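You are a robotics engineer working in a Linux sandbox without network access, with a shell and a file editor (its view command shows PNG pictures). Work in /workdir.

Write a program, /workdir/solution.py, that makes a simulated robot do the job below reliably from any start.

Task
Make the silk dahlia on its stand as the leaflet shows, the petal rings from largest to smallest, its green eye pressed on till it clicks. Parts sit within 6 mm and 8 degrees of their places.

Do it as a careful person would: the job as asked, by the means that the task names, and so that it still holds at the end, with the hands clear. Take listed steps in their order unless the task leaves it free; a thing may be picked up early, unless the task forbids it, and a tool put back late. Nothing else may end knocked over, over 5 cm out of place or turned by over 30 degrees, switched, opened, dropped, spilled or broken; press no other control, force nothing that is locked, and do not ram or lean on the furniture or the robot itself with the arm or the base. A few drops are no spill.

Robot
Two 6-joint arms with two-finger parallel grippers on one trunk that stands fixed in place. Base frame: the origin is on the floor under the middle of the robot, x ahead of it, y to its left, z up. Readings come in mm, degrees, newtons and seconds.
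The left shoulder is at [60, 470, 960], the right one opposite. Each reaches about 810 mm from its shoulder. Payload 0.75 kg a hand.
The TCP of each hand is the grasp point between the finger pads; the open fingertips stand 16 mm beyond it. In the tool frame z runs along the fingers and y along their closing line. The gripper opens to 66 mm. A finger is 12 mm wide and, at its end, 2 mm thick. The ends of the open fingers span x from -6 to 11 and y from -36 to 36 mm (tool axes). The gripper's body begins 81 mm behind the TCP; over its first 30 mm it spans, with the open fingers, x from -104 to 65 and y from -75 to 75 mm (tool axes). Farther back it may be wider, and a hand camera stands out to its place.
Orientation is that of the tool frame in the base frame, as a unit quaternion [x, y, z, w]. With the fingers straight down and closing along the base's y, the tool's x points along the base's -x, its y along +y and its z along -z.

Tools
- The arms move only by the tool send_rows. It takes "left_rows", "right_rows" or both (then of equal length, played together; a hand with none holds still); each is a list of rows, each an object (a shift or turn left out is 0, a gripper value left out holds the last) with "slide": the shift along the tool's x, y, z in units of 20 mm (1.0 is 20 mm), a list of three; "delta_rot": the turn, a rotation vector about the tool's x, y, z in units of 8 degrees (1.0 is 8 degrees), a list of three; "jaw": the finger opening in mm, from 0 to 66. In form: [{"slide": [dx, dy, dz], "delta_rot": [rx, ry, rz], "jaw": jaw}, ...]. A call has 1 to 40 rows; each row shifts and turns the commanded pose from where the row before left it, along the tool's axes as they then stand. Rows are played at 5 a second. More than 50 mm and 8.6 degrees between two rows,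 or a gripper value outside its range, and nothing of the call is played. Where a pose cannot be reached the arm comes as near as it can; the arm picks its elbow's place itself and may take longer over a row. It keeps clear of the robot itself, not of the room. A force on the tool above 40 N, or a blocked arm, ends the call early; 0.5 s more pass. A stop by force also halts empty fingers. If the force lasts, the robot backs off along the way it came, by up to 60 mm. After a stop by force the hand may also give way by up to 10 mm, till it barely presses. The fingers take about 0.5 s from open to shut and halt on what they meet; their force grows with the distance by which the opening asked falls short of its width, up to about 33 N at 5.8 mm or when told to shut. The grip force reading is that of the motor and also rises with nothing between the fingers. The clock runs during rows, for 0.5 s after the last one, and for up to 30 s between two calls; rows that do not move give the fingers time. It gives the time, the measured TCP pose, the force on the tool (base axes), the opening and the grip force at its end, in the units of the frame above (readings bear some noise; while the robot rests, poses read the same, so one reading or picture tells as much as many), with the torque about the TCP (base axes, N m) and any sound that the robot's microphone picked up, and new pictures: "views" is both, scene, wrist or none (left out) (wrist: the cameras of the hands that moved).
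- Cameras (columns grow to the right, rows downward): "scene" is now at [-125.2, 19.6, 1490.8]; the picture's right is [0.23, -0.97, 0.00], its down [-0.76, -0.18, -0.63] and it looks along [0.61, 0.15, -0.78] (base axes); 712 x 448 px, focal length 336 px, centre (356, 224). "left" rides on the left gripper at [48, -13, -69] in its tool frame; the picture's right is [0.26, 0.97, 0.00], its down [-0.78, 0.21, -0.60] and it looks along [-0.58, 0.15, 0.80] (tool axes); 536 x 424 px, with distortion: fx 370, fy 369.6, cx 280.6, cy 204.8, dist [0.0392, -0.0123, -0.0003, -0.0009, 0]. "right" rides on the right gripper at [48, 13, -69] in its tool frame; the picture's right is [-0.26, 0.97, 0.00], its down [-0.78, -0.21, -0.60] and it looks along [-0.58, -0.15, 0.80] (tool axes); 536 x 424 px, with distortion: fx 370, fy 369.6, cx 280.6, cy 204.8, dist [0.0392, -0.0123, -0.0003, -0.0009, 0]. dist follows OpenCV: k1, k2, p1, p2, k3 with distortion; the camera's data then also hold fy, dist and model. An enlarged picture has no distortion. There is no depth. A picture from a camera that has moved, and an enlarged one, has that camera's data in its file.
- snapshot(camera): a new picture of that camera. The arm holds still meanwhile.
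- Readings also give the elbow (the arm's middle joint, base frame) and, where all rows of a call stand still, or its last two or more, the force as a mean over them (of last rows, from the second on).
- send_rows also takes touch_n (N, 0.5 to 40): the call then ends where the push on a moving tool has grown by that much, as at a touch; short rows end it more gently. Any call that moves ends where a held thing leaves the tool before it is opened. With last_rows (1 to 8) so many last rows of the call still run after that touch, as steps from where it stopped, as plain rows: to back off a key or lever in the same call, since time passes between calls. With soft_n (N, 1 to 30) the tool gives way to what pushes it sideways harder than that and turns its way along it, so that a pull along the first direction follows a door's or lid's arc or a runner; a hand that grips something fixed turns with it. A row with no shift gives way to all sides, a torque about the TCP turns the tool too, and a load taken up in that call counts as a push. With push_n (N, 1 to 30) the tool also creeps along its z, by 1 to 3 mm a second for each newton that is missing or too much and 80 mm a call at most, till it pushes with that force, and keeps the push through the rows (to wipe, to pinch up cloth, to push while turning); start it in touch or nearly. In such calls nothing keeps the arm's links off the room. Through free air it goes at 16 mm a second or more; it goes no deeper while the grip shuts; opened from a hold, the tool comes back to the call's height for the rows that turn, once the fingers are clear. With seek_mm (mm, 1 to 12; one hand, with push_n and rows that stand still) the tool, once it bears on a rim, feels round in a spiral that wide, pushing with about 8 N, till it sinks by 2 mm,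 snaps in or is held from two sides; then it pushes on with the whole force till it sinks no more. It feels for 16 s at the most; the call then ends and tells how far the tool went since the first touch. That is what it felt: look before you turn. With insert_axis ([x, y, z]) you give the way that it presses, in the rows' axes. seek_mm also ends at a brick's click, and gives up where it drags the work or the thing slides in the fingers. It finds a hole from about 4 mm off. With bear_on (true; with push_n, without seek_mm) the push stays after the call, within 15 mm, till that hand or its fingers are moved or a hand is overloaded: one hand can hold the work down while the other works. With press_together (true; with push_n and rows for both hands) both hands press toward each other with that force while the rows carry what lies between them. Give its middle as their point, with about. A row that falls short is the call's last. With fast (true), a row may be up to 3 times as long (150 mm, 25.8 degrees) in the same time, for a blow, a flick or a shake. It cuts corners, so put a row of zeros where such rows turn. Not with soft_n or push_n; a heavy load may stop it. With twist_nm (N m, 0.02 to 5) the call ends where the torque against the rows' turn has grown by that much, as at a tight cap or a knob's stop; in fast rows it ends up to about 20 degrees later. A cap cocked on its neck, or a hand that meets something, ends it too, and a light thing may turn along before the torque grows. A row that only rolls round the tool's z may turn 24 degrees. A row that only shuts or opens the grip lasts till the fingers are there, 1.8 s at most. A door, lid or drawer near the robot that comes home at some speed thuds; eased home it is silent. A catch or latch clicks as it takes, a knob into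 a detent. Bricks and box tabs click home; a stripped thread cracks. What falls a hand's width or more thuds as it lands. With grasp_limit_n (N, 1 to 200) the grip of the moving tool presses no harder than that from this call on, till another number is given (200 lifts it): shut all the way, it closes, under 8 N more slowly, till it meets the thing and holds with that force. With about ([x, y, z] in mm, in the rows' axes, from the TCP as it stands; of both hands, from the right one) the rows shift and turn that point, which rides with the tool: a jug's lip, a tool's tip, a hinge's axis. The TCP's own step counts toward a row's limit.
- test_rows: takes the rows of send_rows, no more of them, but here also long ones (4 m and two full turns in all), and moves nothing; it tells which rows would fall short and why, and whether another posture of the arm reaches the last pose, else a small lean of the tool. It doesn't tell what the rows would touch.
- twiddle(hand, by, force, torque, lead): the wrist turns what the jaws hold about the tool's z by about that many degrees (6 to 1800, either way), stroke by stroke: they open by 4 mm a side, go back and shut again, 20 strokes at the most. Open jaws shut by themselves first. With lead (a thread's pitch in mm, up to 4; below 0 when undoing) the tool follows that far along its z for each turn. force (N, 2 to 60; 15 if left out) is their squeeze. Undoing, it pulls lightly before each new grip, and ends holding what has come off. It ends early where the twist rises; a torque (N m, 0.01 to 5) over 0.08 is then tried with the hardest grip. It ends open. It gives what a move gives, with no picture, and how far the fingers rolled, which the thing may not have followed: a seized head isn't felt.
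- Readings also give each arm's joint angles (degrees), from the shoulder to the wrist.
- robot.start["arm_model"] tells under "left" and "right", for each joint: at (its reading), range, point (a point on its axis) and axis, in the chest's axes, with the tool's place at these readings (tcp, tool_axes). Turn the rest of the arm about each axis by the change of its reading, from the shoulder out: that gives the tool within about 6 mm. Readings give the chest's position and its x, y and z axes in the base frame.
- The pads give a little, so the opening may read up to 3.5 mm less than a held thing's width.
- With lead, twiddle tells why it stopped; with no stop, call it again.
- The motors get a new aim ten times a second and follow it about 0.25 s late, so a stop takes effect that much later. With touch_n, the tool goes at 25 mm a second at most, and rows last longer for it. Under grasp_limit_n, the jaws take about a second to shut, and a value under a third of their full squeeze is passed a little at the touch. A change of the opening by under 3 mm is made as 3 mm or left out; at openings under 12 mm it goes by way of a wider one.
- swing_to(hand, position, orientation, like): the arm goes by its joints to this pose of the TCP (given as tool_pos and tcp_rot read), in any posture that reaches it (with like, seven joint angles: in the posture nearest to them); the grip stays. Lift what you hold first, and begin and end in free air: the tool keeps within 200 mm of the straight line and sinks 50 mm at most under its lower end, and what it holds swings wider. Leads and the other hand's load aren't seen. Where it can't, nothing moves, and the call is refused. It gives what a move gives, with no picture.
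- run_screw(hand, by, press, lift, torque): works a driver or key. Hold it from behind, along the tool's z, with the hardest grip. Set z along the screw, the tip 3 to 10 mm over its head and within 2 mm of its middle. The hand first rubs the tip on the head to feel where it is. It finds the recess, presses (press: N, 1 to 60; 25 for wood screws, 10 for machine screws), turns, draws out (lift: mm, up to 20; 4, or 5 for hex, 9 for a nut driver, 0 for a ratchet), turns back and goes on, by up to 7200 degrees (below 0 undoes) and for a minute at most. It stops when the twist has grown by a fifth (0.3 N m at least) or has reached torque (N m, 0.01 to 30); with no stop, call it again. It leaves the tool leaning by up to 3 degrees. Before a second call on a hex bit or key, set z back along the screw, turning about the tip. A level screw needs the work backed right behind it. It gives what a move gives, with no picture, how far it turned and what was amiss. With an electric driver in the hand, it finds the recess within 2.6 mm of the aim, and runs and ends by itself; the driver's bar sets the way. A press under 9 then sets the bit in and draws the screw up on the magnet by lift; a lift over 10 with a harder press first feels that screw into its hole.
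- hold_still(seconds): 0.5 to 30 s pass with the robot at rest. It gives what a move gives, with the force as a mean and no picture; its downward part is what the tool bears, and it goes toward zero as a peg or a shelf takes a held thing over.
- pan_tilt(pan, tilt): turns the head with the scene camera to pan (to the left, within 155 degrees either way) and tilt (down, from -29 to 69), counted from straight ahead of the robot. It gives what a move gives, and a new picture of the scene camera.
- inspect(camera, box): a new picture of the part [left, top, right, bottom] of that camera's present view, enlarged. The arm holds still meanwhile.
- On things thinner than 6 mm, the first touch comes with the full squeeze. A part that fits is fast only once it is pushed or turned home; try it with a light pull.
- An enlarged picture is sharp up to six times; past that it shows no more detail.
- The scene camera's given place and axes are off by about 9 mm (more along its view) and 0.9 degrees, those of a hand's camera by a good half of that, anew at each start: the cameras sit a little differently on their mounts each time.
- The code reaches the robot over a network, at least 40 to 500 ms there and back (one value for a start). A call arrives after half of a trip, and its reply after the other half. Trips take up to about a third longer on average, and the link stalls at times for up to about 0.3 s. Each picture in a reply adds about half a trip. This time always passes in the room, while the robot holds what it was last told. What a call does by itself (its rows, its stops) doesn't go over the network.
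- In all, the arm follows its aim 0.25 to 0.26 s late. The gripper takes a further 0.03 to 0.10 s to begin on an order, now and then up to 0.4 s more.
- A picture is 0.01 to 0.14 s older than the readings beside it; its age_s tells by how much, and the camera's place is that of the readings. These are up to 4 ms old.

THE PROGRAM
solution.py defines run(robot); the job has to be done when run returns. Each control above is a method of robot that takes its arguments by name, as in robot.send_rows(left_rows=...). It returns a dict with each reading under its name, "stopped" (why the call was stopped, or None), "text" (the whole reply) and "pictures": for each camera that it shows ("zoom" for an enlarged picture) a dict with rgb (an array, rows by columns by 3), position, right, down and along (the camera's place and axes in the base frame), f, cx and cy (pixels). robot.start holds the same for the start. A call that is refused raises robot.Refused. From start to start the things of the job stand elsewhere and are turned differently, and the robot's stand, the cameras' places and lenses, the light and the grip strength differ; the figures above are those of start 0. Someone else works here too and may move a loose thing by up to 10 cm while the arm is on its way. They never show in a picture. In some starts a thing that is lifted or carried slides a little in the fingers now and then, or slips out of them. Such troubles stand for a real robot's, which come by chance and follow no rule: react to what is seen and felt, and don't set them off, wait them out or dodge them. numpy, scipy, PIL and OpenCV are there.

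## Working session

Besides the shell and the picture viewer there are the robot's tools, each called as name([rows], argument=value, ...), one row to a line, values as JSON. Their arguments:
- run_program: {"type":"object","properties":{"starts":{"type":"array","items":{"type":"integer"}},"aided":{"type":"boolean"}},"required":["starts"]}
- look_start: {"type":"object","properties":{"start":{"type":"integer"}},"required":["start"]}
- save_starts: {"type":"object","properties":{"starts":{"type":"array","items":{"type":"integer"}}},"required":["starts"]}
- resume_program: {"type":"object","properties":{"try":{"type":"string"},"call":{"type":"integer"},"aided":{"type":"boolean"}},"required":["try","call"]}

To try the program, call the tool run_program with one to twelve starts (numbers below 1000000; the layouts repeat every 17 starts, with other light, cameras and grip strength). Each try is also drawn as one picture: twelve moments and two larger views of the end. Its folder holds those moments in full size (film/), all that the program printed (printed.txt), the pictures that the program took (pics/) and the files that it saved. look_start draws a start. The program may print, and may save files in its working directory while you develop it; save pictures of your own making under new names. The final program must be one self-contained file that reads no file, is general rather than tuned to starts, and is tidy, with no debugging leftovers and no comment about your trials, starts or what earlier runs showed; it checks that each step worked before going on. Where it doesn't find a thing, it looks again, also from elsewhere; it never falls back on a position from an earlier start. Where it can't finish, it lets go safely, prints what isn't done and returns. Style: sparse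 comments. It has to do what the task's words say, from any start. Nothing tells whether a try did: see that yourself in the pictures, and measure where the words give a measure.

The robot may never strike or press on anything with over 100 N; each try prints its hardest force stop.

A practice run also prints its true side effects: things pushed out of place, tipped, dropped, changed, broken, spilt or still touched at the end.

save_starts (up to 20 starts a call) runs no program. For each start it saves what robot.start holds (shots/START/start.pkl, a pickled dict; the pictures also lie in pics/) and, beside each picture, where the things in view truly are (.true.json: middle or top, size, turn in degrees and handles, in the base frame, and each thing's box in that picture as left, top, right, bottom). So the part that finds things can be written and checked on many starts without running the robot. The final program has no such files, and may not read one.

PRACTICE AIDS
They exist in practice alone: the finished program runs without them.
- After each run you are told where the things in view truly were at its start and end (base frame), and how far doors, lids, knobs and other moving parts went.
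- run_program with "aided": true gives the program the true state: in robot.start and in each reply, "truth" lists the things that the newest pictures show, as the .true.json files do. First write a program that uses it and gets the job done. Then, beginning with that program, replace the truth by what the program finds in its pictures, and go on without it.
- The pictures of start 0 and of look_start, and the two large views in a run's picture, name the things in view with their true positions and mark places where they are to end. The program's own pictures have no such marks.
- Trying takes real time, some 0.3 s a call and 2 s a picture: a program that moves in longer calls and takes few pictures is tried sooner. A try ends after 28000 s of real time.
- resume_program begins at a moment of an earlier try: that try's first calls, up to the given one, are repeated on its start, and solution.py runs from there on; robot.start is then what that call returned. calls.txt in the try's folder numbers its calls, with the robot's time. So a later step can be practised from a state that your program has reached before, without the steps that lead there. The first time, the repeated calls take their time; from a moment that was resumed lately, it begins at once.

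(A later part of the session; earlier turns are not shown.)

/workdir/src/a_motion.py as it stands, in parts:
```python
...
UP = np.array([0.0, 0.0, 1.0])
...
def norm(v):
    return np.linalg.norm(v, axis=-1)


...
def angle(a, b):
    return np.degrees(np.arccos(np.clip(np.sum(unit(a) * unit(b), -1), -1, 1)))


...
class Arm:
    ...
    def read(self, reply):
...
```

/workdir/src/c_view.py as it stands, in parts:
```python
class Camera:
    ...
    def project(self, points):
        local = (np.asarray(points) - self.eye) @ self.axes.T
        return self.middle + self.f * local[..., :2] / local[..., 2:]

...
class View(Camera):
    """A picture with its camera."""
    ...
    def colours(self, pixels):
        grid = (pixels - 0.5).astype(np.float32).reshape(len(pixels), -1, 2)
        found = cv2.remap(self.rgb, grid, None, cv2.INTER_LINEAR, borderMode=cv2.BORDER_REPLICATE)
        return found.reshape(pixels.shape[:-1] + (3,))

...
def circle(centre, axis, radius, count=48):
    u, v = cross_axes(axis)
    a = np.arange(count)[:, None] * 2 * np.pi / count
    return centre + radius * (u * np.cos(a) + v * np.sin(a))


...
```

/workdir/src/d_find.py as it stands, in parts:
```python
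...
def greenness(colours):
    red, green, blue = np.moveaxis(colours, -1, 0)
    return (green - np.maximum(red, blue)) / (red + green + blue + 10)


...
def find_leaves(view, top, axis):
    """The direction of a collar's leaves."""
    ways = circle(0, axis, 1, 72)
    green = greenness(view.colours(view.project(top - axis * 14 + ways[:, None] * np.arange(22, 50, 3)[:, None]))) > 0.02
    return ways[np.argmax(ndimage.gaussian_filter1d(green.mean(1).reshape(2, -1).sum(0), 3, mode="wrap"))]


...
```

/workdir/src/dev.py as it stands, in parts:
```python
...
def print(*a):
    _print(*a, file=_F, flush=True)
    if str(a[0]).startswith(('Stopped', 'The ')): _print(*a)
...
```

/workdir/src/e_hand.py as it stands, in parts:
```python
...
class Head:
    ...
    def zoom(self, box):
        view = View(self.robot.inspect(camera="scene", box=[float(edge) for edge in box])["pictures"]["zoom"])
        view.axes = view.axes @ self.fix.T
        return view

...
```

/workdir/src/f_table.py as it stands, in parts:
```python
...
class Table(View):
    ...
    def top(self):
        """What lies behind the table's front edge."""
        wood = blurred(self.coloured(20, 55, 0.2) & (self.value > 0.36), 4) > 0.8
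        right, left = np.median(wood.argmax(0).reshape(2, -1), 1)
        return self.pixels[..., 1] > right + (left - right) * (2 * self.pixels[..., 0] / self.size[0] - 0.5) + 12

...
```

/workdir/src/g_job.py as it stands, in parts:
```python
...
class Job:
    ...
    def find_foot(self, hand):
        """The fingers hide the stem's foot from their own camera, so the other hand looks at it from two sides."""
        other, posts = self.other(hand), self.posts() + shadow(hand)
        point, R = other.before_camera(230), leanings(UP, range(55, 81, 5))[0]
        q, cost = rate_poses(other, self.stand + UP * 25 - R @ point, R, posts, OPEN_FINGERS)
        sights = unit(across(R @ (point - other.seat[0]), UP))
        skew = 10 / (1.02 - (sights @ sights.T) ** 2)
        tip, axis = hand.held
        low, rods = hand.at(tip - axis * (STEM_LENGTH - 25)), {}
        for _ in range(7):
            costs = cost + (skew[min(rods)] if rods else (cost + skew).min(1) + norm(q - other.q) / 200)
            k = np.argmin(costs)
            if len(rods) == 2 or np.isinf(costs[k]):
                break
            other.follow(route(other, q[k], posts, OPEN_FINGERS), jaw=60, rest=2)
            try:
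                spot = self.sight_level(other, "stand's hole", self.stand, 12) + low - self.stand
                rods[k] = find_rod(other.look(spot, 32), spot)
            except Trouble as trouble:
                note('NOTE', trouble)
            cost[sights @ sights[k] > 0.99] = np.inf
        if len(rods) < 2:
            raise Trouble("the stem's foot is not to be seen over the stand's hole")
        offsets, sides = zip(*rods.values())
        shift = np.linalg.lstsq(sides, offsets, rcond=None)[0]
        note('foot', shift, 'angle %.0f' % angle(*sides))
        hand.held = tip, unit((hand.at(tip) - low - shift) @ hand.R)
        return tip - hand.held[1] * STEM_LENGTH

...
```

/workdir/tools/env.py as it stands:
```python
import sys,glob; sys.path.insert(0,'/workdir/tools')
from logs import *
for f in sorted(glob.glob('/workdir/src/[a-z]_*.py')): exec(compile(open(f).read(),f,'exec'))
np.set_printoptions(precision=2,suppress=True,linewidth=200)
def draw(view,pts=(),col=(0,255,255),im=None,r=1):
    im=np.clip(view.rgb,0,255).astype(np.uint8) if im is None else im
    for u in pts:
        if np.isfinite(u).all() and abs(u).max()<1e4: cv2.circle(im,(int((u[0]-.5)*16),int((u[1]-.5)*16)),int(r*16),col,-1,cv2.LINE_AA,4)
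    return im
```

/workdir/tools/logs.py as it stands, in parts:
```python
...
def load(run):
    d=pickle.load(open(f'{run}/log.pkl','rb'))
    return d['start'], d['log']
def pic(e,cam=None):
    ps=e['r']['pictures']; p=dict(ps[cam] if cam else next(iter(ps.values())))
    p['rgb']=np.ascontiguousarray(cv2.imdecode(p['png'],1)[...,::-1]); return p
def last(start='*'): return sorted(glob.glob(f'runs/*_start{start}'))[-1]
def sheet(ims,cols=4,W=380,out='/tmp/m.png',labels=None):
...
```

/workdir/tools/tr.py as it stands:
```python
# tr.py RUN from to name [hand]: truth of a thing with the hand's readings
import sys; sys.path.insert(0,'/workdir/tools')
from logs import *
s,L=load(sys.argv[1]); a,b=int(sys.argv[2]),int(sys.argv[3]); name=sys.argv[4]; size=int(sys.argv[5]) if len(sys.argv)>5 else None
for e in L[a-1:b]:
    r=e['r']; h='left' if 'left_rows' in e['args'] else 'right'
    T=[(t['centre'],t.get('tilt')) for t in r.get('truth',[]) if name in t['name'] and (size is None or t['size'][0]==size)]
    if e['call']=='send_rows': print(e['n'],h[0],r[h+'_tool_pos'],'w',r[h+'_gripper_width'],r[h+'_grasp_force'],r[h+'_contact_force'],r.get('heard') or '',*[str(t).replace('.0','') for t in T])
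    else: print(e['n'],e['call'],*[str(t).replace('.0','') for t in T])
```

```bash
cd /workdir && sed -i 's/other.before_camera(230)/other.before_camera(280)/' src/g_job.py && for s in 109 112 106; do sed -n "/== put_on \['eye/,\$p" runs/049_start$s/notes.txt | grep -v "sight\|SURVEY" | cut -c1-170 | head -14; done; sed -n "/== put_on \['stamen/,/== put_on \['eye/p" runs/049_start105/notes.txt | cut -c1-170; python3 tools/tr.py runs/049_start105 646 656 crown | cut -c1-170;  python3 tools/tr.py runs/049_start105 680 686 crown | cut -c1-170
```

```text
== put_on ['eye']
  [678]    view [ 8.8   2.99 -1.  ] tilt 1 1 mark 1.00
  [681]    view [8.01 3.07 0.97] tilt 3 3 mark 0.96
  [690] at [ 0.27 -0.19 -0.17] up 0.2 [2.3 1.1 1.1] tilt 0 lean 6
  [692] in hand [ 1.24  0.03 10.19] moved 1.1 turned 0.5 lean 6.0 side 0.0 seen 4.5 -0.7 mark 0.75 15.0
  [692]    covered 6.9 reached 7.2
  [694] in hand [ 1.05 -0.05 10.31] moved 0.2 turned 0.5 lean 5.5 side 0.0 seen 3.9 -1.2 mark 0.73 15.0
  [694] TROUBLE a place is out of the right hand's reach
  [699] set down eye [ 525.5  -449.5   748.45] tilt 11
  [727]    view [19.85 -5.58 -9.98] tilt 1 1 mark 1.00
  [730]    view [19.72 -4.95 -8.67] tilt 1 1 mark 0.96
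  [739] at [ 0.16  0.08 -0.65] up 0.6 [ 0.  -0.1  1.6] tilt 0 lean 33
  [741] in hand [ 3.24 -0.09 11.97] moved 0.3 turned 0.5 lean 32.7 side 0.0 seen 32.0 8.4 mark 0.66 14.7
  [741]    covered 5.1 reached 7.2
== put_on ['eye']
  [711]    view [-5.5  -2.92 -0.01] tilt 0 0 mark 0.99
  [714]    view [-5.36 -2.56  0.  ] tilt 1 1 mark 1.00
  [725] at [0.34 0.07 1.42] up -1.4 [-4.9 -2.1  0.8] tilt 0 lean 0
  [727] in hand [ 0.65 -0.4   9.1 ] moved 0.5 turned 0.2 lean 0.3 side 0.0 seen -0.1 0.1 mark 0.80 15.1
  [727]    covered 9.0 reached 9.0
  [729] in hand [ 0.68 -0.38  9.19] moved 0.1 turned 0.0 lean 0.3 side 0.0 seen 0.9 0.5 mark 0.78 15.1
  [729] TROUBLE a place is out of the right hand's reach
  [734] set down eye [ 525.5  -449.5   748.32] tilt 10
  [761]    view [-3.31 -4.67 -8.3 ] tilt 0 0 mark 1.00
  [764]    view [-2.5  -4.62 -7.5 ] tilt 1 1 mark 0.98
  [775] at [ 0.67 -0.87  0.14] up 0.3 [-5.1  1.4  3. ] tilt 0 lean 36
  [777] in hand [ 3.34 -0.54 13.04] moved 1.0 turned 0.5 lean 36.6 side 0.0 seen 37.3 -0.5 mark 0.68 14.8
  [777]    covered 5.1 reached 7.2
== put_on ['eye']
  [727]    view [ 4.51  7.65 -1.53] tilt 0 0 mark 1.00
  [730]    view [ 4.09  7.77 -0.06] tilt 1 1 mark 0.95
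  [741] at [-1.44  0.25  1.23] up -1.9 [-0.5  0.1  2.4] tilt 0 lean 39
  [743] in hand [ 5.    0.06 10.07] moved 1.1 turned 0.1 lean 38.9 side 0.0 seen 38.7 -0.3 mark 0.72 15.1
  [743]    covered 7.1 reached 10.2
  [744] TROUBLE the grip on the eye is poor
  [766]    view [ 4.61  7.74 -1.28] tilt 0 0 mark 1.00
  [769]    view [ 4.49  7.7  -0.14] tilt 1 1 mark 0.96
  [779] at [ 0.41  0.15 -0.4 ] up 0.5 [-2.6 -0.5  1.2] tilt 0 lean 27
  [781] in hand [ 2.06  0.13 12.19] moved 0.5 turned 0.1 lean 27.3 side 0.0 seen 28.0 -0.8 mark 0.76 14.6
  [781]    covered 5.0 reached 6.5
  [783] in hand [ 1.87  0.09 12.49] moved 0.4 turned 0.0 lean 27.3 side 0.0 seen 28.0 -1.0 mark 0.81 14.6
  [785] in hand [ 1.96  0.16 12.26] moved 0.3 turned 0.0 lean 27.3 side 0.0 seen 27.7 -1.8 mark 0.75 14.9
== put_on ['stamen crown']
  [637] outline 3 [ 557.97 -308.87  757.19] [-0.01 -0.    1.  ] off 0.12
  [640]    view [-0.19  0.08  1.43] tilt 1 15 mark 0.99
  [643]    view [-0.37 -0.46  1.23] tilt 0 63 mark 1.00
  [652] at [-0.62  0.   -0.  ] up -0.4 [-1.6 -0.4  1.4] tilt 0 lean 39
  [653] TROUBLE the stamen crown is not in the fingers
  [676] outline 3 [ 562.6  -322.27  757.33] [-0.01  0.01  1.  ] off 0.12
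  [679]    view [-0.03  0.2   1.06] tilt 1 13 mark 0.93
  [682]    view [-0.28 -0.41  1.06] tilt 0 64 mark 0.80
  [685] TROUBLE the stamen crown has moved
  [700] SURVEY stamen crown [ 562.6  -322.27  757.33] [ 492.31 -307.15  757.  ]
  [709] outline 3 [ 483.79 -304.07  756.94] [-0.02 -0.    1.  ] off 0.16
  [712]    view [0.12 0.23 1.03] tilt 1 14 mark 0.98
  [715]    view [-0.41  0.28  1.53] tilt 0 66 mark 0.91
  [723] at [ 0.84  0.16 -0.08] up 0.5 [-2.8 -1.   1.3] tilt 0 lean 27
  [725] in hand [ 3.1  -0.01 18.61] moved 2.7 turned 0.1 lean 27.5 side -0.5 seen 27.8 -0.3 mark 0.71 27.7
  [727] in hand [ 3.18  0.03 18.43] moved 0.2 turned 0.0 lean 27.5 side -0.5 seen 27.8 -0.5 mark 0.67 27.7
  [730] in hand [ 3.14  0.03 18.45] moved 0.0 turned 0.0 lean 27.5 side -0.5 seen 28.4 -0.1 mark 0.62 27.7
  [736] in hand [ 3.13  0.02 18.48] moved 0.0 turned 0.0 lean 27.5 side -0.5 seen 27.5 -0.6 mark 0.72 27.7
  [751] down [ -0.34  -0.31 -14.58] [2.9 3.6 0. ] share 0.86
  [755] top stamen crown dz -0.9 miss 0.0 share 0.82
== put_on ['eye']
646 inspect ([555, -305, 755], 0)
647 r [546.3, -302.1, 777.5] w 41.2 0.1 [-1.7, -0.4, 0.6]  ([555, -305, 755], 0)
648 r [544.8, -300.8, 776.6] w 41.2 0.0 [-3.2, -1.6, 1.3]  ([555, -305, 755], 0)
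649 r [545.5, -301.2, 776.3] w 41.2 0.1 [-2.9, -1.6, 1.1]  ([555, -305, 755], 0)
650 r [545.7, -301.3, 772.8] w 41.2 0.0 [-2.3, -0.5, 1.0]  ([555, -305, 755], 0)
651 r [545.1, -302.7, 768.9] w 41.2 0.0 [-2.7, -2.5, 1.1]  ([555, -305, 755], 0)
652 r [545.0, -301.4, 767.0] w 41.2 0.1 [-1.6, -0.4, 1.4]  ([555, -305, 755], 0)
653 r [544.8, -299.3, 767.0] w 0.0 2.0 [-2.2, -0.4, 1.4]  ([560, -318, 755], 0)
654 l [258.2, 473.4, 1098.4] w 60.1 0.0 [1.0, 0.2, 0.7]  ([560, -318, 755], 0)
655 l [258.2, 473.4, 1098.4] w 60.1 0.0 [0.0, 0.6, -1.1]  ([560, -318, 755], 0)
656 l [260.1, 472.1, 1133.4] w 60.1 0.0 [-1.2, -0.6, -2.5]  ([560, -318, 755], 0)
680 r [532.7, -335.6, 824.1] w 60.1 0.1 [1.1, 0.2, 2.1]  ([560, -318, 755], 0)
681 inspect ([560, -318, 755], 0)
682 inspect ([560, -318, 755], 0)
683 r [560.6, -310.9, 818.0] w 41.2 0.0 [0.9, 0.7, 1.2]  ([560, -318, 755], 0)
684 r [557.7, -311.9, 791.1] w 41.2 0.0 [2.0, 1.0, 0.9]  ([481, -300, 755], 0)
685 inspect ([481, -300, 755], 0)
686 l [254.3, 469.9, 1094.8] w 60.1 0.1 [-0.4, -1.3, 0.8]  ([481, -300, 755], 0)
```

```bash
cd /workdir && ls pics | head -20; ls runs/00[0-3]*/pics | head -30
```

```text
runs/002_start0/pics:
000_left.json
000_left.png
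000_right.json
000_right.png
000_scene.json
000_scene.png
002_scene.json
002_scene.png
003_zoom.json
003_zoom.png
004_zoom.json
004_zoom.png
005_zoom.json
005_zoom.png
006_zoom.json
006_zoom.png
007_zoom.json
007_zoom.png
008_zoom.json
008_zoom.png
009_zoom.json
009_zoom.png
010_zoom.json
010_zoom.png

runs/003_start0/pics:
000_left.json
000_left.png
000_right.json
```

```bash
cd /workdir && python3 - <<'E'
import cv2,glob,numpy as np,sys
sys.path.insert(0,'tools')
from logs import sheet
fs=sorted(glob.glob('runs/002_start0/pics/*zoom.png'))
sheet([cv2.imread(f)[...,::-1] for f in fs[:6]],2,712,labels=[f[-12:] for f in fs])
E
```

```text
(no output)
```

View /tmp/m.png

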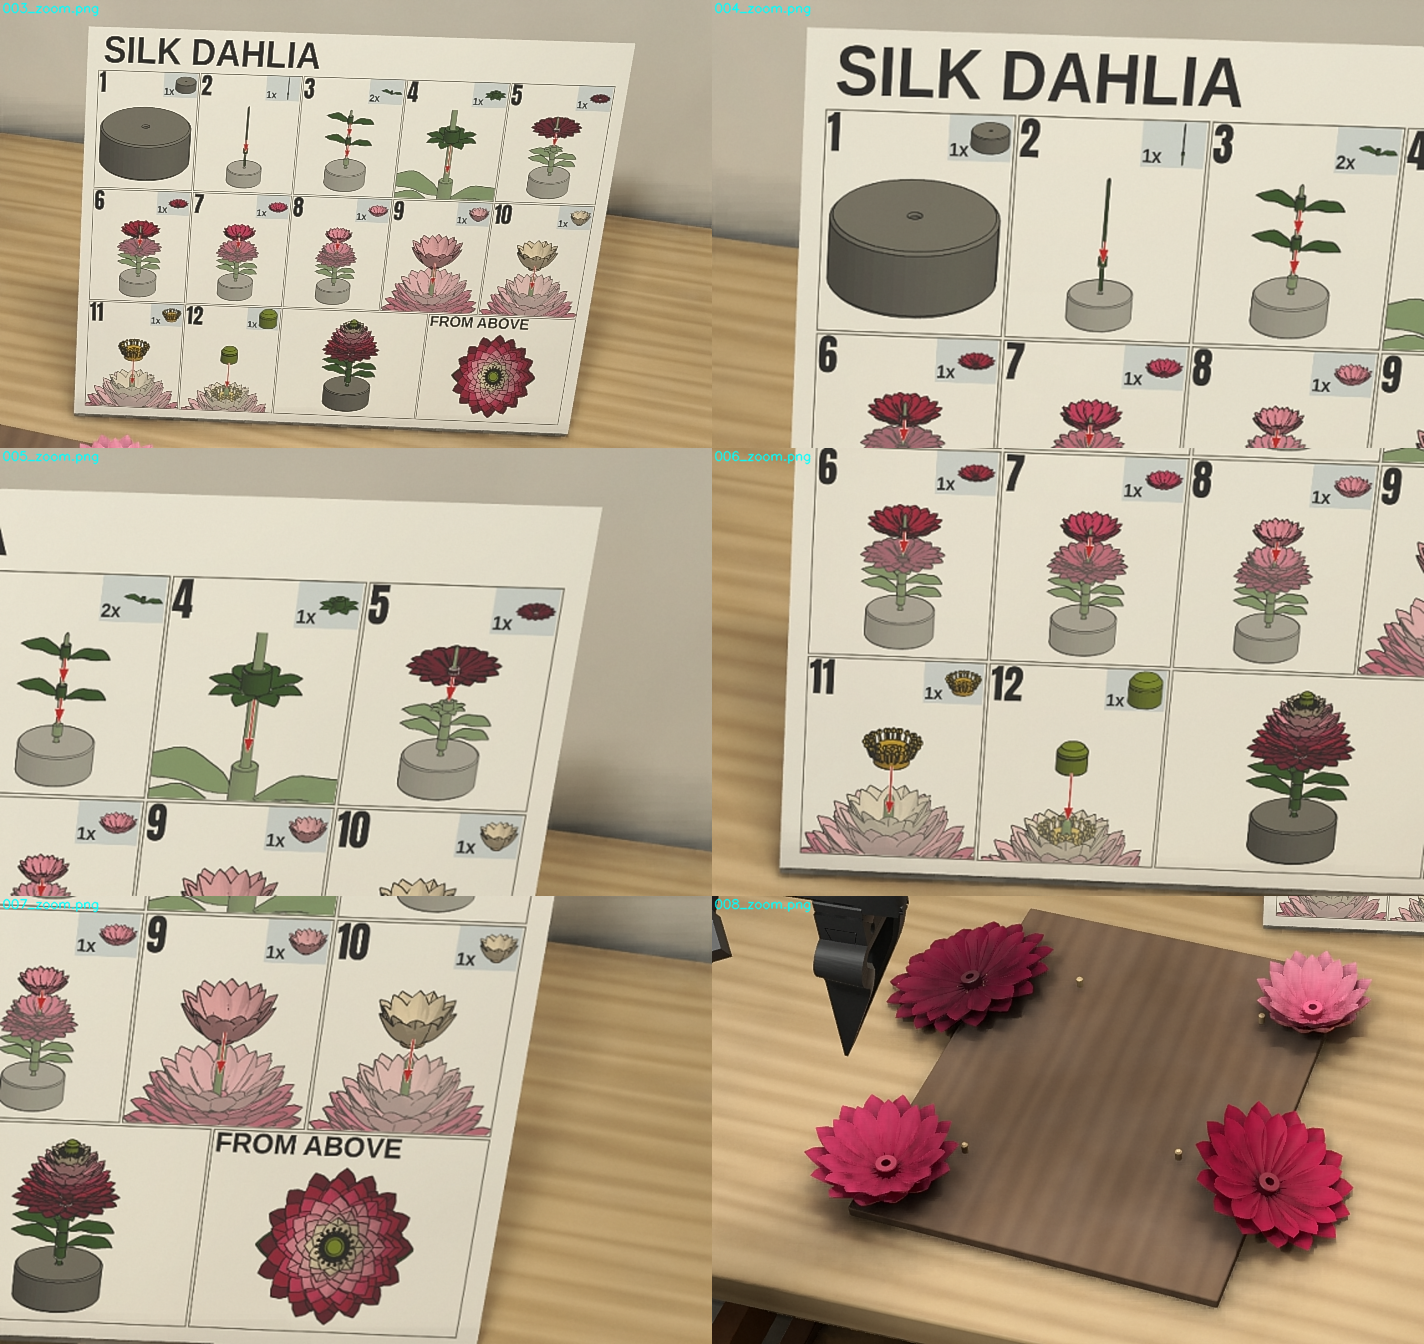

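```bash
cd /workdir && cat > tools/ends.py <<'E'
# ends.py PREFIX...: end state from the logged truth
import sys; sys.path.insert(0,'/workdir/tools')
from logs import *
for d in sorted(sum([glob.glob('runs/'+a+'*') for a in sys.argv[1:]],[])):
    try: s,L=load(d)
    except Exception: continue
    col={}; rest={}
    for e in L:
        for t in e['r'].get('truth',[]):
            if 'collar' in t['name']:
                if 805<t['centre'][2]<835: col[t['centre'][2]>820]=t
            else: rest[t['name'],t['size'][0] if 'ring' in t['name'] else 0]=t
    if len(col)<2: continue
    k=[k for k in col[True] if 'turn' in k][0]
    st=np.array(rest['flower stand',0]['centre']); eye=np.array(rest['flower eye',0]['centre'])
    print(d[5:],'yaw %d'%((col[True][k]-col[False][k]+90)%180-90),'eye %.1f'%np.linalg.norm((eye-st)[:2]),'tilt',max(t.get('tilt',0) for t in [*col.values(),*rest.values()] if t['centre'][2]>800 and 'leaflet' not in t['name']),end=' | ')
E
python3 tools/ends.py 043 044 045 046 049
```

```text
Traceback (most recent call last):
  File "/workdir/tools/ends.py", line 14, in <module>
    k=[k for k in col[True] if 'turn' in k][0]
      ~~~~~~~~~~~~~~~~~~~~~~~~~~~~~~~~~~~~~^^^
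IndexError: list index out of range
```

```bash
cd /workdir && sed -i "s/if 'turn' in k\]/if 'yaw' in k or 'turn' in k]/" tools/ends.py && python3 tools/ends.py 043 044 045 046 049
```

```text
043_start53 yaw 2 eye 3.6 tilt 1 | 043_start55 yaw 1 eye 3.6 tilt 1 | 043_start57 yaw -1 eye 4.1 tilt 1 | 043_start62 yaw 0 eye 4.1 tilt 1 | 043_start69 yaw 0 eye 4.1 tilt 1 | 044_start51 yaw 0 eye 3.6 tilt 1 | 044_start62 yaw 0 eye 3.0 tilt 4 | 044_start68 yaw -1 eye 4.5 tilt 2 | 044_start75 yaw 4 eye 3.6 tilt 2 | 044_start78 yaw 1 eye 462.4 tilt 73 | 044_start86 yaw 0 eye 4.2 tilt 7 | 045_start68 yaw 0 eye 241.7 tilt 1 | 045_start70 yaw -3 eye 342.7 tilt 1 | 045_start71 yaw -2 eye 3.6 tilt 5 | 045_start78 yaw 0 eye 3.2 tilt 6 | 045_start86 yaw 0 eye 3.0 tilt 6 | 046_start88 yaw 8 eye 4.5 tilt 2 | 046_start90 yaw 7 eye 4.2 tilt 1 | 046_start91 yaw -4 eye 338.2 tilt 1 | 046_start93 yaw 4 eye 3.6 tilt 1 | 046_start94 yaw -1 eye 3.2 tilt 4 | 046_start96 yaw -4 eye 4.0 tilt 2 | 046_start97 yaw -2 eye 3.6 tilt 1 | 046_start98 yaw 35 eye 4.1 tilt 1 | 049_start102 yaw -3 eye 3.6 tilt 2 | 049_start103 yaw 3 eye 2.8 tilt 4 | 049_start104 yaw 0 eye 3.2 tilt 2 | 049_start105 yaw 0 eye 3.6 tilt 1 | 049_start106 yaw 3 eye 4.5 tilt 1 | 049_start107 yaw 9 eye 4.2 tilt 2 | 049_start109 yaw -3 eye 3.2 tilt 1 | 049_start112 yaw 2 eye 3.6 tilt 4 | 
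```

```bash
cd /workdir && python3 - <<'E'
import sys; sys.path.insert(0,'/workdir/tools')
from logs import *
for d in ['044_start62','044_start86','045_start71','045_start78','045_start86','046_start94','049_start103','049_start112']:
    s,L=load('runs/'+d); rest={}
    for e in L:
        for t in e['r'].get('truth',[]):
            if 'collar' not in t['name']: rest[t['name'],t['size'][0] if 'ring' in t['name'] else 0]=t,e['n']
    print(d,len(L),[(k,t['centre'][2],t['tilt'],n) for k,(t,n) in rest.items() if t['centre'][2]>800 and t.get('tilt',0)>2 and 'leaflet' not in k[0]])
for d in ['046_start98','049_start107','046_start88','046_start90']:
    s,L=load('runs/'+d); last=None; print(d)
    for e in L:
        c=sorted([(t['centre'][2],t['yaw'] if 'yaw' in t else [v for k,v in t.items() if 'turn' in k or 'yaw' in k][0]) for t in e['r'].get('truth',[]) if 'collar' in t['name'] and t['centre'][2]>800])
        if len(c)==2 and (last is None or max(abs(c[i][1]-last[i][1]) for i in (0,1))>1.5): print('  ',e['n'],c,end=''); last=c
    print()
E
sed -n "/== put_on \['first/,/== put_on \['124/p" runs/046_start98/notes.txt | cut -c1-150
```

```text
044_start62 703 [(('flower eye', 0), 921.0, 4, 703)]
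044_start86 789 [(('flower eye', 0), 926.0, 7, 789)]
045_start71 788 [(('flower eye', 0), 921.0, 5, 788)]
045_start78 837 [(('flower eye', 0), 921.0, 6, 837)]
045_start86 799 [(('flower eye', 0), 921.0, 6, 799)]
046_start94 768 [(('flower eye', 0), 921.0, 4, 768)]
049_start103 838 [(('flower eye', 0), 921.0, 4, 838)]
049_start112 822 [(('flower eye', 0), 921.0, 4, 822)]
046_start98
   253 [(811.0, 80.0), (976.0, 114.0)]   316 [(811.0, 77.0), (829.0, 112.0)]   322 [(811.0, 75.0), (829.0, 110.0)]   371 [(811.0, 73.0), (829.0, 108.0)]   414 [(811.0, 71.0), (829.0, 106.0)]   418 [(811.0, 70.0), (829.0, 104.0)]   463 [(811.0, 68.0), (829.0, 103.0)]   515 [(811.0, 66.0), (829.0, 101.0)]
049_start107
   279 [(811.0, -37.0), (968.0, -30.0)]   301 [(811.0, -39.0), (909.0, -29.0)]   444 [(811.0, -40.0), (829.0, -31.0)]   447 [(811.0, -42.0), (829.0, -32.0)]   449 [(811.0, -43.0), (829.0, -34.0)]   589 [(811.0, -42.0), (829.0, -32.0)]   736 [(811.0, -40.0), (829.0, -31.0)]
046_start88
   272 [(811.0, 128.0), (969.0, 135.0)]   413 [(811.0, 129.0), (829.0, 137.0)]   414 [(811.0, 131.0), (829.0, 138.0)]   418 [(811.0, 133.0), (829.0, 140.0)]   473 [(811.0, 135.0), (829.0, 142.0)]   475 [(811.0, 133.0), (829.0, 140.0)]   524 [(811.0, 134.0), (829.0, 142.0)]   529 [(811.0, 133.0), (829.0, 140.0)]   766 [(811.0, 134.0), (828.0, 142.0)]
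046_start90
   296 [(811.0, 64.0), (1041.0, 72.0)]   297 [(811.0, 64.0), (972.0, 67.0)]   315 [(811.0, 61.0), (918.0, 67.0)]   416 [(811.0, 59.0), (829.0, 65.0)]   555 [(811.0, 57.0), (829.0, 64.0)]
== put_on ['first leaf collar']
  [178]    view [0.13 0.66 1.25] tilt 1 13 mark 0.98
  [181]    view [0.91 1.05 0.57] tilt 0 67 mark 0.99
  [192] at [-0.82  0.32  0.11] up -0.6 [-1.3 -1.7  0.6] tilt 0 lean 38
  [194] in hand [ 5.99  0.22 11.41] moved 1.0 turned 0.1 lean 37.9 side 0.0 seen 38.0 0.8 mark 0.84 12.1
  [194]    covered 6.1 reached 9.6
  [196] in hand [ 5.97  0.21 11.44] moved 0.0 turned 0.0 lean 37.9 side 0.0 seen 38.0 0.3 mark 0.89 12.1
  [199] in hand [ 5.89  0.23 11.38] moved 0.1 turned 0.0 lean 37.9 side 0.0 seen 37.8 0.7 mark 0.82 12.1
  [205] in hand [ 5.89  0.22 11.39] moved 0.0 turned 0.0 lean 37.9 side 0.0 seen 38.0 0.3 mark 0.80 12.1
  [221] down [ -0.84  -0.38 -47.5 ] [-1.4 -2.3  1. ] share 0.95
  [225] top first leaf collar dz -0.1 miss 0.1 share 0.73
== put_on ['second leaf collar']
  [231]    view [14.3   1.03 -7.62] tilt 40 50 mark 0.92
  [234]    view [13.82  0.8  -8.61] tilt 49 99 mark 0.90
  [248] at [-1.47 -0.26  0.8 ] up -1.7 [ 7.1  4.  -1.8] tilt 49 lean 65
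  [250] in hand [ 7.67  0.23 12.53] moved 1.3 turned 0.9 lean 62.2 side 0.0 seen 62.0 0.2 mark 0.89 12.1
  [250]    covered 5.0 reached 10.7
  [252] in hand [ 7.67  0.23 12.52] moved 0.0 turned 0.0 lean 62.2 side 0.0 seen 61.9 0.1 mark 0.90 12.1
  [254] in hand [ 7.61  0.22 12.64] moved 0.1 turned 0.0 lean 62.2 side 0.0 seen 62.1 0.2 mark 1.00 12.1
  [260] in hand [ 7.61  0.23 12.66] moved 0.0 turned 0.0 lean 62.2 side 0.0 seen 62.1 0.4 mark 1.00 12.1
  [274] down [ -0.75  -0.53 -44.8 ] [0.1 0.5 1.6] share 0.86
  [278] top second leaf collar dz 2.2 miss 0.0 share 0.73
== put_on ['calyx']
  [284]    view [ 4.4  -2.41 -3.55] tilt 15 22 mark 0.98
  [287]    view [ 3.55 -2.44 -4.  ] tilt 14 51 mark 0.97
  [296] at [ 0.3   0.18 -0.06] up 0.2 [-1.7 -1.7  2. ] tilt 15 lean 41
  [298] in hand [ 2.53  0.29 12.01] moved 0.7 turned 0.6 lean 42.1 side 0.0 seen 42.3 -0.1 mark 0.92 12.9
  [298]    covered 5.5 reached 7.0
  [300] in hand [ 2.59  0.31 11.91] moved 0.1 turned 0.0 lean 42.1 side 0.0 seen 42.3 0.2 mark 1.00 12.9
  [302] in hand [ 2.29  0.27 12.1 ] moved 0.4 turned 0.0 lean 42.1 side 0.0 seen 41.8 0.2 mark 0.77 12.9
  [308] in hand [ 2.31  0.28 12.07] moved 0.0 turned 0.0 lean 42.1 side 0.0 seen 42.0 0.0 mark 0.78 12.9
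  [323] down [ -0.45   0.07 -45.74] [0.8 0.4 1.3] share 0.86
  [327] top calyx dz 1.6 miss 0.3 share 0.82
== put_on ['124 mm ring']
```

```bash
cd /workdir && cat > /tmp/lv.py <<'E'
exec(open('/workdir/tools/env.py').read())
def find_leaves2(view, top, axis, depth=14, r=(22,50)):
    ways = circle(0, axis, 1, 360)
    green = greenness(view.colours(view.project(top - axis * depth + ways[:, None] * np.arange(*r, 2)[:, None]))) > 0.02
    return ways[np.argmax(ndimage.gaussian_filter1d(green.mean(1).reshape(2, -1).sum(0), 15, mode="wrap"))]
ims=[]
for run in sorted(glob.glob('runs/049*')+glob.glob('runs/046*')):
    try: s,L=load(run)
    except Exception: continue
    out=[]
    for i,e in enumerate(L):
        if e['call']=='inspect' and not e.get('bore') and not e.get('shape') and L[i-1]['call']=='inspect':
            if L[i-1].get('bore'):
                eye,axes,a,(poses,mark)=L[i-1]['bore'][-1]; top=poses[0][0]
            elif L[i-1].get('shape') and L[i-1]['shape'][-1][0]=='hub_lines':
                _,eye,axes,top,*_=L[i-1]['shape'][-1]
            else: continue
            T=[t for t in e['r']['truth'] if norm(np.array(t['centre'])-top)<25 and 'collar' in t['name']]
            if not T or T[0].get('tilt',0)>8: continue
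            v=View(pic(e)); v.eye,v.axes=eye,axes
            yaw=[x for k,x in T[0].items() if 'yaw' in k or 'turn' in k][0]
            f=lambda w:'%.0f'%((np.degrees(np.arctan2(w[1],w[0]))-yaw+90)%180-90)
            out.append(('S' if top[2]>790 else '')+'/'.join([f(find_leaves(v,top,UP)),f(find_leaves2(v,top,UP)),f(find_leaves2(v,top,UP,10,(26,56)))]))
            if len(ims)<6: ims.append(v.rgb.astype(np.uint8))
    print(run[5:],*out)
sheet(ims,3,460)
E
python3 /tmp/lv.py; for r in "045_start78 815 837" "049_start112 795 815"; do set -- $r; python3 tools/tr.py runs/$1 $2 $3 eye | grep -v inspect | cut -c1-140; echo; done
```

```text
046_start87
046_start88 2/-0/-0 S2/0/0 -1/-1/0
046_start90 -1/1/-0 S1/1/1 -1/1/1
046_start91 -0/-0/-1 S2/2/1 2/1/1
046_start93 -0/-0/-0 S1/0/0 -3/-1/-2
046_start94 1/0/-1 S-1/0/0 1/-1/-1
046_start96 1/0/-1 S-1/1/1 2/-0/-0
046_start97 0/0/0 S-1/0/0
046_start98 -0/1/-0 S0/1/1
049_start102 -3/0/0 S-3/0/0 -0/-1/-2
049_start103 -0/-0/-0 S2/0/0 -0/-1/-2
049_start104 1/-1/-1 S3/1/1
049_start105 2/-0/-0 S2/0/0 -1/-1/0
049_start106 1/-0/-0 S1/0/0 -1/-2/-3
049_start107 -1/1/1 S2/1/1 -1/-3/-3
049_start109 -0/-1/-1 S1/0/0 3/3/2
049_start112 -4/-2/-2 S-0/0/0 1/-1/-1
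815 r [458.3, 84.1, 941.7] w 14.6 32.8 [3.4, 4.9, 5.5]  ([469, 89, 927], 6)
816 r [457.7, 83.7, 941.7] w 14.6 32.4 [3.6, 5.7, 8.0]  ([468, 89, 927], 6)
817 r [457.0, 84.0, 941.5] w 14.6 33.1 [0.8, 3.6, 5.1]  ([467, 89, 927], 7)
818 r [456.9, 83.9, 941.4] w 14.6 32.9 [1.4, 0.8, 7.5]  ([467, 89, 927], 7)
819 r [457.2, 84.7, 941.1] w 14.6 32.6 [2.9, 5.2, 9.2]  ([468, 90, 926], 7)
820 r [456.6, 84.5, 940.3] w 14.6 33.0 [3.8, 4.3, 11.1]  ([467, 89, 926], 7)
821 r [456.6, 84.4, 940.2] w 14.6 33.3 [-0.2, -0.1, 8.8]  ([467, 89, 925], 7)
822 r [457.1, 84.5, 939.5] w 14.6 33.2 [2.5, 4.3, 11.9]  ([468, 90, 925], 7)
823 r [457.0, 84.4, 939.3] w 14.6 32.6 [2.8, 3.3, 13.2]  ([468, 90, 925], 8)
824 r [456.3, 83.8, 939.1] w 14.6 32.9 [-1.8, -2.6, 10.3]  ([467, 89, 925], 7)
825 r [456.1, 83.6, 939.1] w 14.6 32.9 [-1.1, -1.5, 12.2]  ([467, 89, 925], 7)
826 r [456.7, 84.8, 938.7] w 14.6 32.9 [2.1, 2.9, 15.4]  ([467, 90, 924], 8)
827 r [456.3, 84.0, 935.1] w 14.6 33.2 [1.6, 1.0, 15.3] snap ([467, 89, 921], 7)
828 r [457.3, 83.9, 939.4] w 14.6 32.7 [-4.5, -6.9, -2.5]  ([468, 89, 925], 7)
829 r [457.8, 84.2, 941.4] w 19.5 0.1 [-3.5, -4.3, -0.6]  ([468, 88, 921], 6)
830 r [448.2, 73.4, 953.2] w 19.5 0.1 [5.1, 8.0, -0.1]  ([468, 88, 921], 6)
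831 r [447.2, 72.1, 972.6] w 19.5 0.1 [2.0, 1.1, -2.5]  ([468, 88, 921], 6)
832 r [421.1, 51.6, 994.3] w 59.5 0.0 [2.7, 5.4, 0.0]  ([468, 88, 921], 6)
834 l [271.3, 476.6, 1129.1] w 60.1 0.0 [-1.6, -0.3, -3.6]  ([468, 88, 921], 6)
835 l [267.4, 478.0, 1094.4] w 60.1 0.1 [1.6, -0.3, 2.9]  ([468, 88, 921], 6)
836 r [420.9, 51.5, 1028.1] w 59.5 0.0 [1.6, 1.1, -1.9]  ([468, 88, 921], 6)
837 r [266.4, -471.0, 1098.7] w 59.5 0.2 [2.4, -0.9, 0.7]  ([468, 88, 921], 6)

795 r [455.5, 85.3, 946.3] w 14.8 25.3 [5.5, 7.5, 0.6]  ([465, 89, 931], 4)
796 r [455.2, 84.8, 944.2] w 14.8 24.9 [5.6, 8.5, 1.3]  ([465, 89, 929], 4)
797 r [455.6, 85.1, 944.6] w 14.8 24.8 [4.0, 6.3, 0.3]  ([465, 89, 929], 4)
798 r [456.3, 85.7, 943.1] w 14.8 24.8 [5.3, 7.2, 3.3]  ([466, 90, 928], 4)
799 r [455.3, 83.6, 942.9] w 14.8 25.6 [3.9, 7.9, 3.7]  ([465, 88, 928], 4)
800 r [455.2, 83.9, 942.7] w 14.8 25.3 [4.5, 6.9, 4.2]  ([465, 88, 927], 4)
801 r [455.2, 84.1, 942.6] w 14.8 24.9 [3.6, 4.8, 3.8]  ([465, 88, 928], 4)
802 r [455.6, 84.5, 942.1] w 14.8 25.4 [4.4, 6.1, 6.6]  ([465, 89, 927], 4)
803 r [456.0, 84.9, 941.7] w 14.8 25.0 [4.6, 5.8, 7.1]  ([466, 89, 927], 4)
804 r [456.0, 84.5, 941.5] w 14.8 24.8 [3.3, 6.2, 9.2]  ([466, 89, 927], 4)
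805 r [455.7, 84.5, 941.5] w 14.8 24.7 [1.8, 3.7, 7.8]  ([465, 89, 927], 4)
806 r [455.6, 84.9, 940.5] w 14.8 25.1 [3.9, 4.8, 8.9]  ([465, 89, 926], 4)
807 r [455.7, 84.4, 940.5] w 14.8 24.9 [1.3, 2.5, 9.6]  ([465, 89, 926], 4)
808 r [455.8, 84.5, 940.0] w 14.8 24.9 [3.6, 5.4, 11.4]  ([466, 89, 925], 4)
809 r [455.8, 84.5, 940.0] w 14.8 24.9 [0.0, -1.8, 9.9]  ([466, 89, 925], 4)
810 r [455.1, 84.3, 939.7] w 14.8 25.2 [3.0, 4.4, 13.1]  ([465, 89, 925], 5)
811 r [455.1, 84.4, 939.7] w 14.8 25.1 [-1.3, -0.5, 12.4]  ([465, 89, 925], 5)
812 r [455.1, 84.3, 935.7] w 14.8 25.1 [1.5, 2.1, 12.2] snap ([465, 88, 921], 5)
813 r [455.2, 84.0, 936.0] w 14.8 24.7 [-1.2, -0.7, -0.4]  ([465, 88, 921], 4)
814 r [455.2, 84.3, 936.2] w 19.4 0.1 [2.3, 3.2, -0.7]  ([465, 88, 921], 4)
815 r [445.5, 76.0, 950.0] w 19.4 0.0 [5.3, 8.0, 0.5]  ([465, 88, 921], 4)
```

View /tmp/m.png

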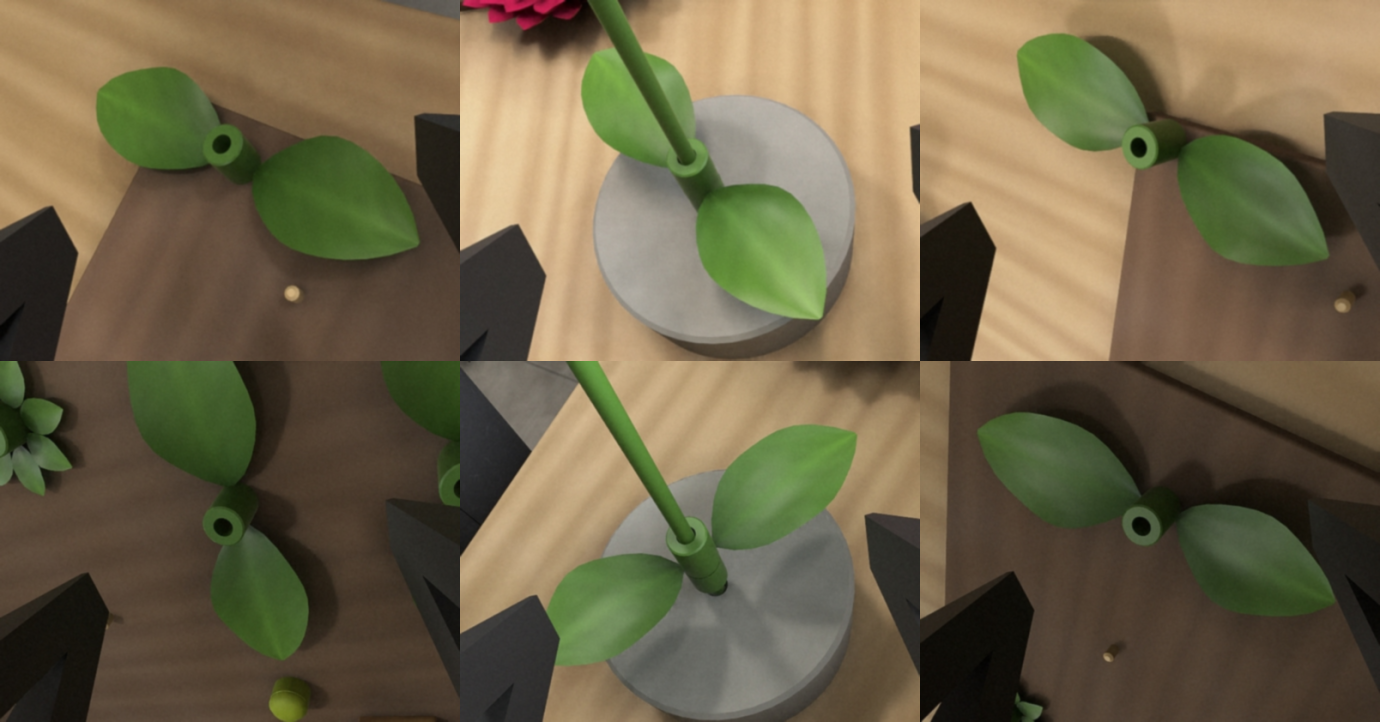

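```bash
cd /workdir && python3 - <<'E'
import sys,re; sys.path.insert(0,'/workdir/tools')
from logs import *
for d in sorted(glob.glob('runs/04[4569]*')):
    try: s,L=load(d)
    except Exception: continue
    N=open(d+'/notes.txt').read()
    if "put_on ['eye']" not in N: continue
    N=N[N.index("put_on ['eye']"):]
    ats=[m for m in re.finditer(r"\[(\d+)\] at .*lean (-?\d+)",N)]
    if not ats: continue
    N=N[ats[-1].start():]; out=[]
    tilt=lambda n:[t['tilt'] for t in L[n-1]['r']['truth'] if 'eye' in t['name']]
    for m in re.finditer(r"\[(\d+)\] in hand .* lean (\S+) side (\S+) seen (\S+) (\S+) mark",N):
        out.append('%s(%.0f,%.0f|%.0f,%.0f)'%(''.join(map(str,tilt(int(m[1])))),*map(float,m.groups()[1:])))
    last=[t['tilt'] for e in L[-30:] for t in e['r']['truth'] if 'eye' in t['name']]
    print(d[5:],'grasp',ats[-1][2],tilt(int(ats[-1][1])),*out[:5],'end',last[-1:])
E
```

```text
044_start51 grasp 39 [0] 0(39,0|40,-1) 1(39,0|40,-1) 2(39,0|40,-1) 1(39,0|40,-1) end [1]
044_start62 grasp 42 [0] 0(41,0|41,0) 1(41,0|41,0) 1(41,0|41,1) 2(41,0|40,1) end [4]
044_start68 grasp 39 [0] 0(39,0|39,0) 1(39,0|39,-0) 2(39,0|39,1) 1(39,0|39,0) end [2]
044_start75 grasp 36 [0] 0(35,0|28,1) 0(35,0|35,-1) 1(35,0|35,-1) 2(35,0|35,1) end [2]
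044_start78 grasp 33 [0] 3(33,0|36,-2) 4(33,0|36,-2) 4(33,0|36,-1) 3(33,0|36,-1) end [0]
044_start86 grasp 60 [88] 88(60,3|60,8) 88(61,4|64,9) 8(62,4|63,8) 7(62,4|63,10) end [7]
045_start71 grasp 39 [4] 6(40,0|44,6) 6(41,0|44,6) end [5]
045_start78 grasp 36 [0] 0(36,0|36,-1) 0(36,0|36,-1) 0(36,0|35,0) 1(36,0|36,0) 5(35,0|23,3) end [6]
045_start86 grasp 39 [7] 8(40,0|40,-8) 8(40,0|40,-8) end [6]
046_start88 grasp 36 [0] 0(36,0|36,-0) 0(36,0|33,-5) 1(36,0|36,-0) 0(36,0|36,0) end [2]
046_start90 grasp 36 [0] 1(36,0|36,-2) 1(36,0|37,-2) 1(36,0|37,-2) 1(36,0|37,-2) end [1]
046_start93 grasp 39 [0] 0(40,0|41,-1) 0(40,0|41,-1) 1(40,0|40,0) 1(40,0|40,-0) end [1]
046_start94 grasp 39 [0] 0(39,0|38,1) 0(39,0|39,-0) 1(39,0|39,-0) 0(39,0|39,-0) end [4]
046_start96 grasp 42 [0] 0(42,0|42,0) 1(42,0|42,0) 0(42,0|41,-1) 1(42,0|42,0) end [2]
046_start97 grasp 39 [0] 0(39,0|39,-0) 0(39,0|39,-0) 1(39,0|38,-1) 1(39,0|38,-0) 1(39,0|38,0) end [1]
046_start98 grasp 39 [0] 0(40,0|41,-0) 1(40,0|41,0) 0(40,0|40,-2) 1(40,0|40,0) end [1]
049_start102 grasp 39 [0] 0(39,0|39,1) 0(39,0|39,1) 0(39,0|39,0) 1(39,0|40,-0) end [2]
049_start103 grasp 60 [88] 88(60,-0|58,-2) 88(61,0|62,-1) 1(58,0|55,-0) 5(53,0|51,2) end [4]
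049_start104 grasp 39 [0] 1(40,0|40,-1) 1(40,0|40,-2) 1(40,0|40,-1) 1(40,0|40,-1) end [2]
049_start105 grasp 39 [0] 0(39,0|40,-0) 0(39,0|40,0) 1(39,0|39,-0) 1(39,0|40,-0) end [1]
049_start106 grasp 27 [0] 0(27,0|28,-1) 0(27,0|28,-1) 1(27,0|28,-2) 1(27,0|28,-2) end [0]
049_start107 grasp 36 [0] 1(35,0|36,-2) 1(36,0|36,-3) 2(35,0|34,-1) 2(35,0|34,-1) end [2]
049_start109 grasp 33 [0] 0(33,0|32,8) 0(33,0|33,-0) 1(33,0|33,0) 1(33,0|34,0) end [1]
049_start112 grasp 36 [0] 1(37,0|37,-0) 1(37,0|37,0) 3(37,0|38,3) 3(37,0|38,3) end [4]
```

```bash
cd /workdir && python3 - <<'E'
exec(open('/workdir/tools/env.py').read())
for d in ['046_start94','044_start62','045_start78']:
    s,L=load('runs/'+d)
    k=[i for i,e in enumerate(L) if 'snap' in str(e['r'].get('heard'))][-1]
    h='left' if 'left_rows' in L[k]['args'] else 'right'
    i0=max(i for i in range(k) if L[i]['call']=='inspect')
    R0=Rotation.from_quat(L[i0-1]['r'][h+'_tcp_rot']).as_matrix() if h+'_tcp_rot' in L[i0-1]['r'] else None
    print(d)
    for e in L[i0-9:k+3]:
        if e['call']!='send_rows': print('  look',end=''); continue
        R=Rotation.from_quat(e['r'][h+'_tcp_rot']).as_matrix()
        t=[t for t in e['r']['truth'] if 'eye' in t['name']][0]
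        print('  [z%d t%d tool%.1f f%.0f]'%(t['centre'][2],t['tilt'],angle(R@R0.T@UP,UP),e['r'][h+'_contact_force'][2]),end='')
    print()
E
```

```text
046_start94
  [z782 t0 tool2.6 f-3]  look  [z968 t1 tool0.5 f1]  look  [z953 t0 tool0.6 f-0]  [z946 t0 tool0.1 f0]  [z943 t0 tool0.1 f0]  [z939 t0 tool0.2 f1]  [z936 t0 tool0.0 f-0]  look  [z936 t0 tool0.1 f-1]  [z934 t1 tool0.6 f-2]  [z935 t1 tool0.3 f-0]  [z935 t1 tool0.7 f0]  [z935 t1 tool0.7 f-1]  [z934 t1 tool0.6 f0]  [z931 t1 tool0.7 f1]  [z929 t3 tool0.7 f1]  [z929 t3 tool0.8 f-0]  [z929 t3 tool1.0 f2]  [z928 t3 tool1.2 f4]  [z927 t3 tool1.7 f6]  [z927 t3 tool2.0 f7]  [z927 t4 tool2.2 f9]  [z927 t4 tool2.2 f9]  [z925 t4 tool2.6 f11]  [z925 t4 tool2.5 f9]  [z925 t4 tool2.5 f10]  [z925 t4 tool2.9 f13]  [z921 t4 tool2.7 f11]  [z921 t4 tool2.6 f1]  [z921 t3 tool2.8 f0]
044_start62
  [z781 t1 tool5.1 f-4]  look  [z977 t1 tool1.2 f-3]  look  [z954 t1 tool1.0 f-2]  [z946 t2 tool0.3 f1]  [z947 t2 tool0.6 f1]  [z935 t2 tool0.3 f-0]  [z935 t2 tool0.0 f-1]  look  [z934 t2 tool0.7 f-1]  [z933 t2 tool0.8 f1]  [z934 t2 tool0.9 f0]  [z930 t2 tool0.9 f-0]  [z929 t3 tool1.2 f1]  [z929 t3 tool1.3 f2]  [z928 t3 tool1.6 f3]  [z928 t3 tool1.5 f2]  [z928 t3 tool1.5 f3]  [z927 t3 tool1.9 f5]  [z927 t3 tool1.8 f6]  [z927 t3 tool2.0 f7]  [z927 t4 tool2.3 f7]  [z927 t4 tool2.3 f5]  [z927 t4 tool2.8 f9]  [z925 t4 tool2.5 f10]  [z925 t4 tool2.5 f10]  [z925 t4 tool2.9 f11]  [z925 t4 tool2.8 f11]  [z925 t4 tool2.8 f10]  [z925 t4 tool3.0 f12]  [z921 t4 tool2.9 f12]  [z921 t4 tool2.8 f-3]  [z921 t4 tool3.4 f2]
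045_start78
  [z1108 t46 tool46.9 f-0]  [z1005 t16 tool14.3 f-2]  [z969 t5 tool1.1 f3]  look  [z951 t4 tool0.5 f2]  [z947 t5 tool0.1 f1]  [z935 t4 tool0.3 f0]  [z935 t4 tool0.3 f-1]  [z935 t5 tool0.0 f-1]  look  [z935 t5 tool0.3 f-0]  [z935 t5 tool0.4 f-1]  [z933 t5 tool0.6 f0]  [z929 t5 tool0.4 f1]  [z929 t5 tool0.6 f2]  [z928 t5 tool0.8 f2]  [z928 t5 tool1.0 f3]  [z928 t6 tool1.1 f3]  [z928 t6 tool1.4 f5]  [z927 t6 tool1.7 f5]  [z927 t6 tool1.8 f6]  [z927 t6 tool1.8 f8]  [z927 t7 tool2.0 f5]  [z927 t7 tool2.0 f8]  [z926 t7 tool2.4 f9]  [z926 t7 tool2.5 f11]  [z925 t7 tool2.5 f9]  [z925 t7 tool2.8 f12]  [z925 t8 tool3.3 f13]  [z925 t7 tool3.0 f10]  [z925 t7 tool2.9 f12]  [z924 t8 tool3.3 f15]  [z921 t7 tool3.2 f15]  [z925 t7 tool3.2 f-2]  [z921 t6 tool3.4 f-1]
```

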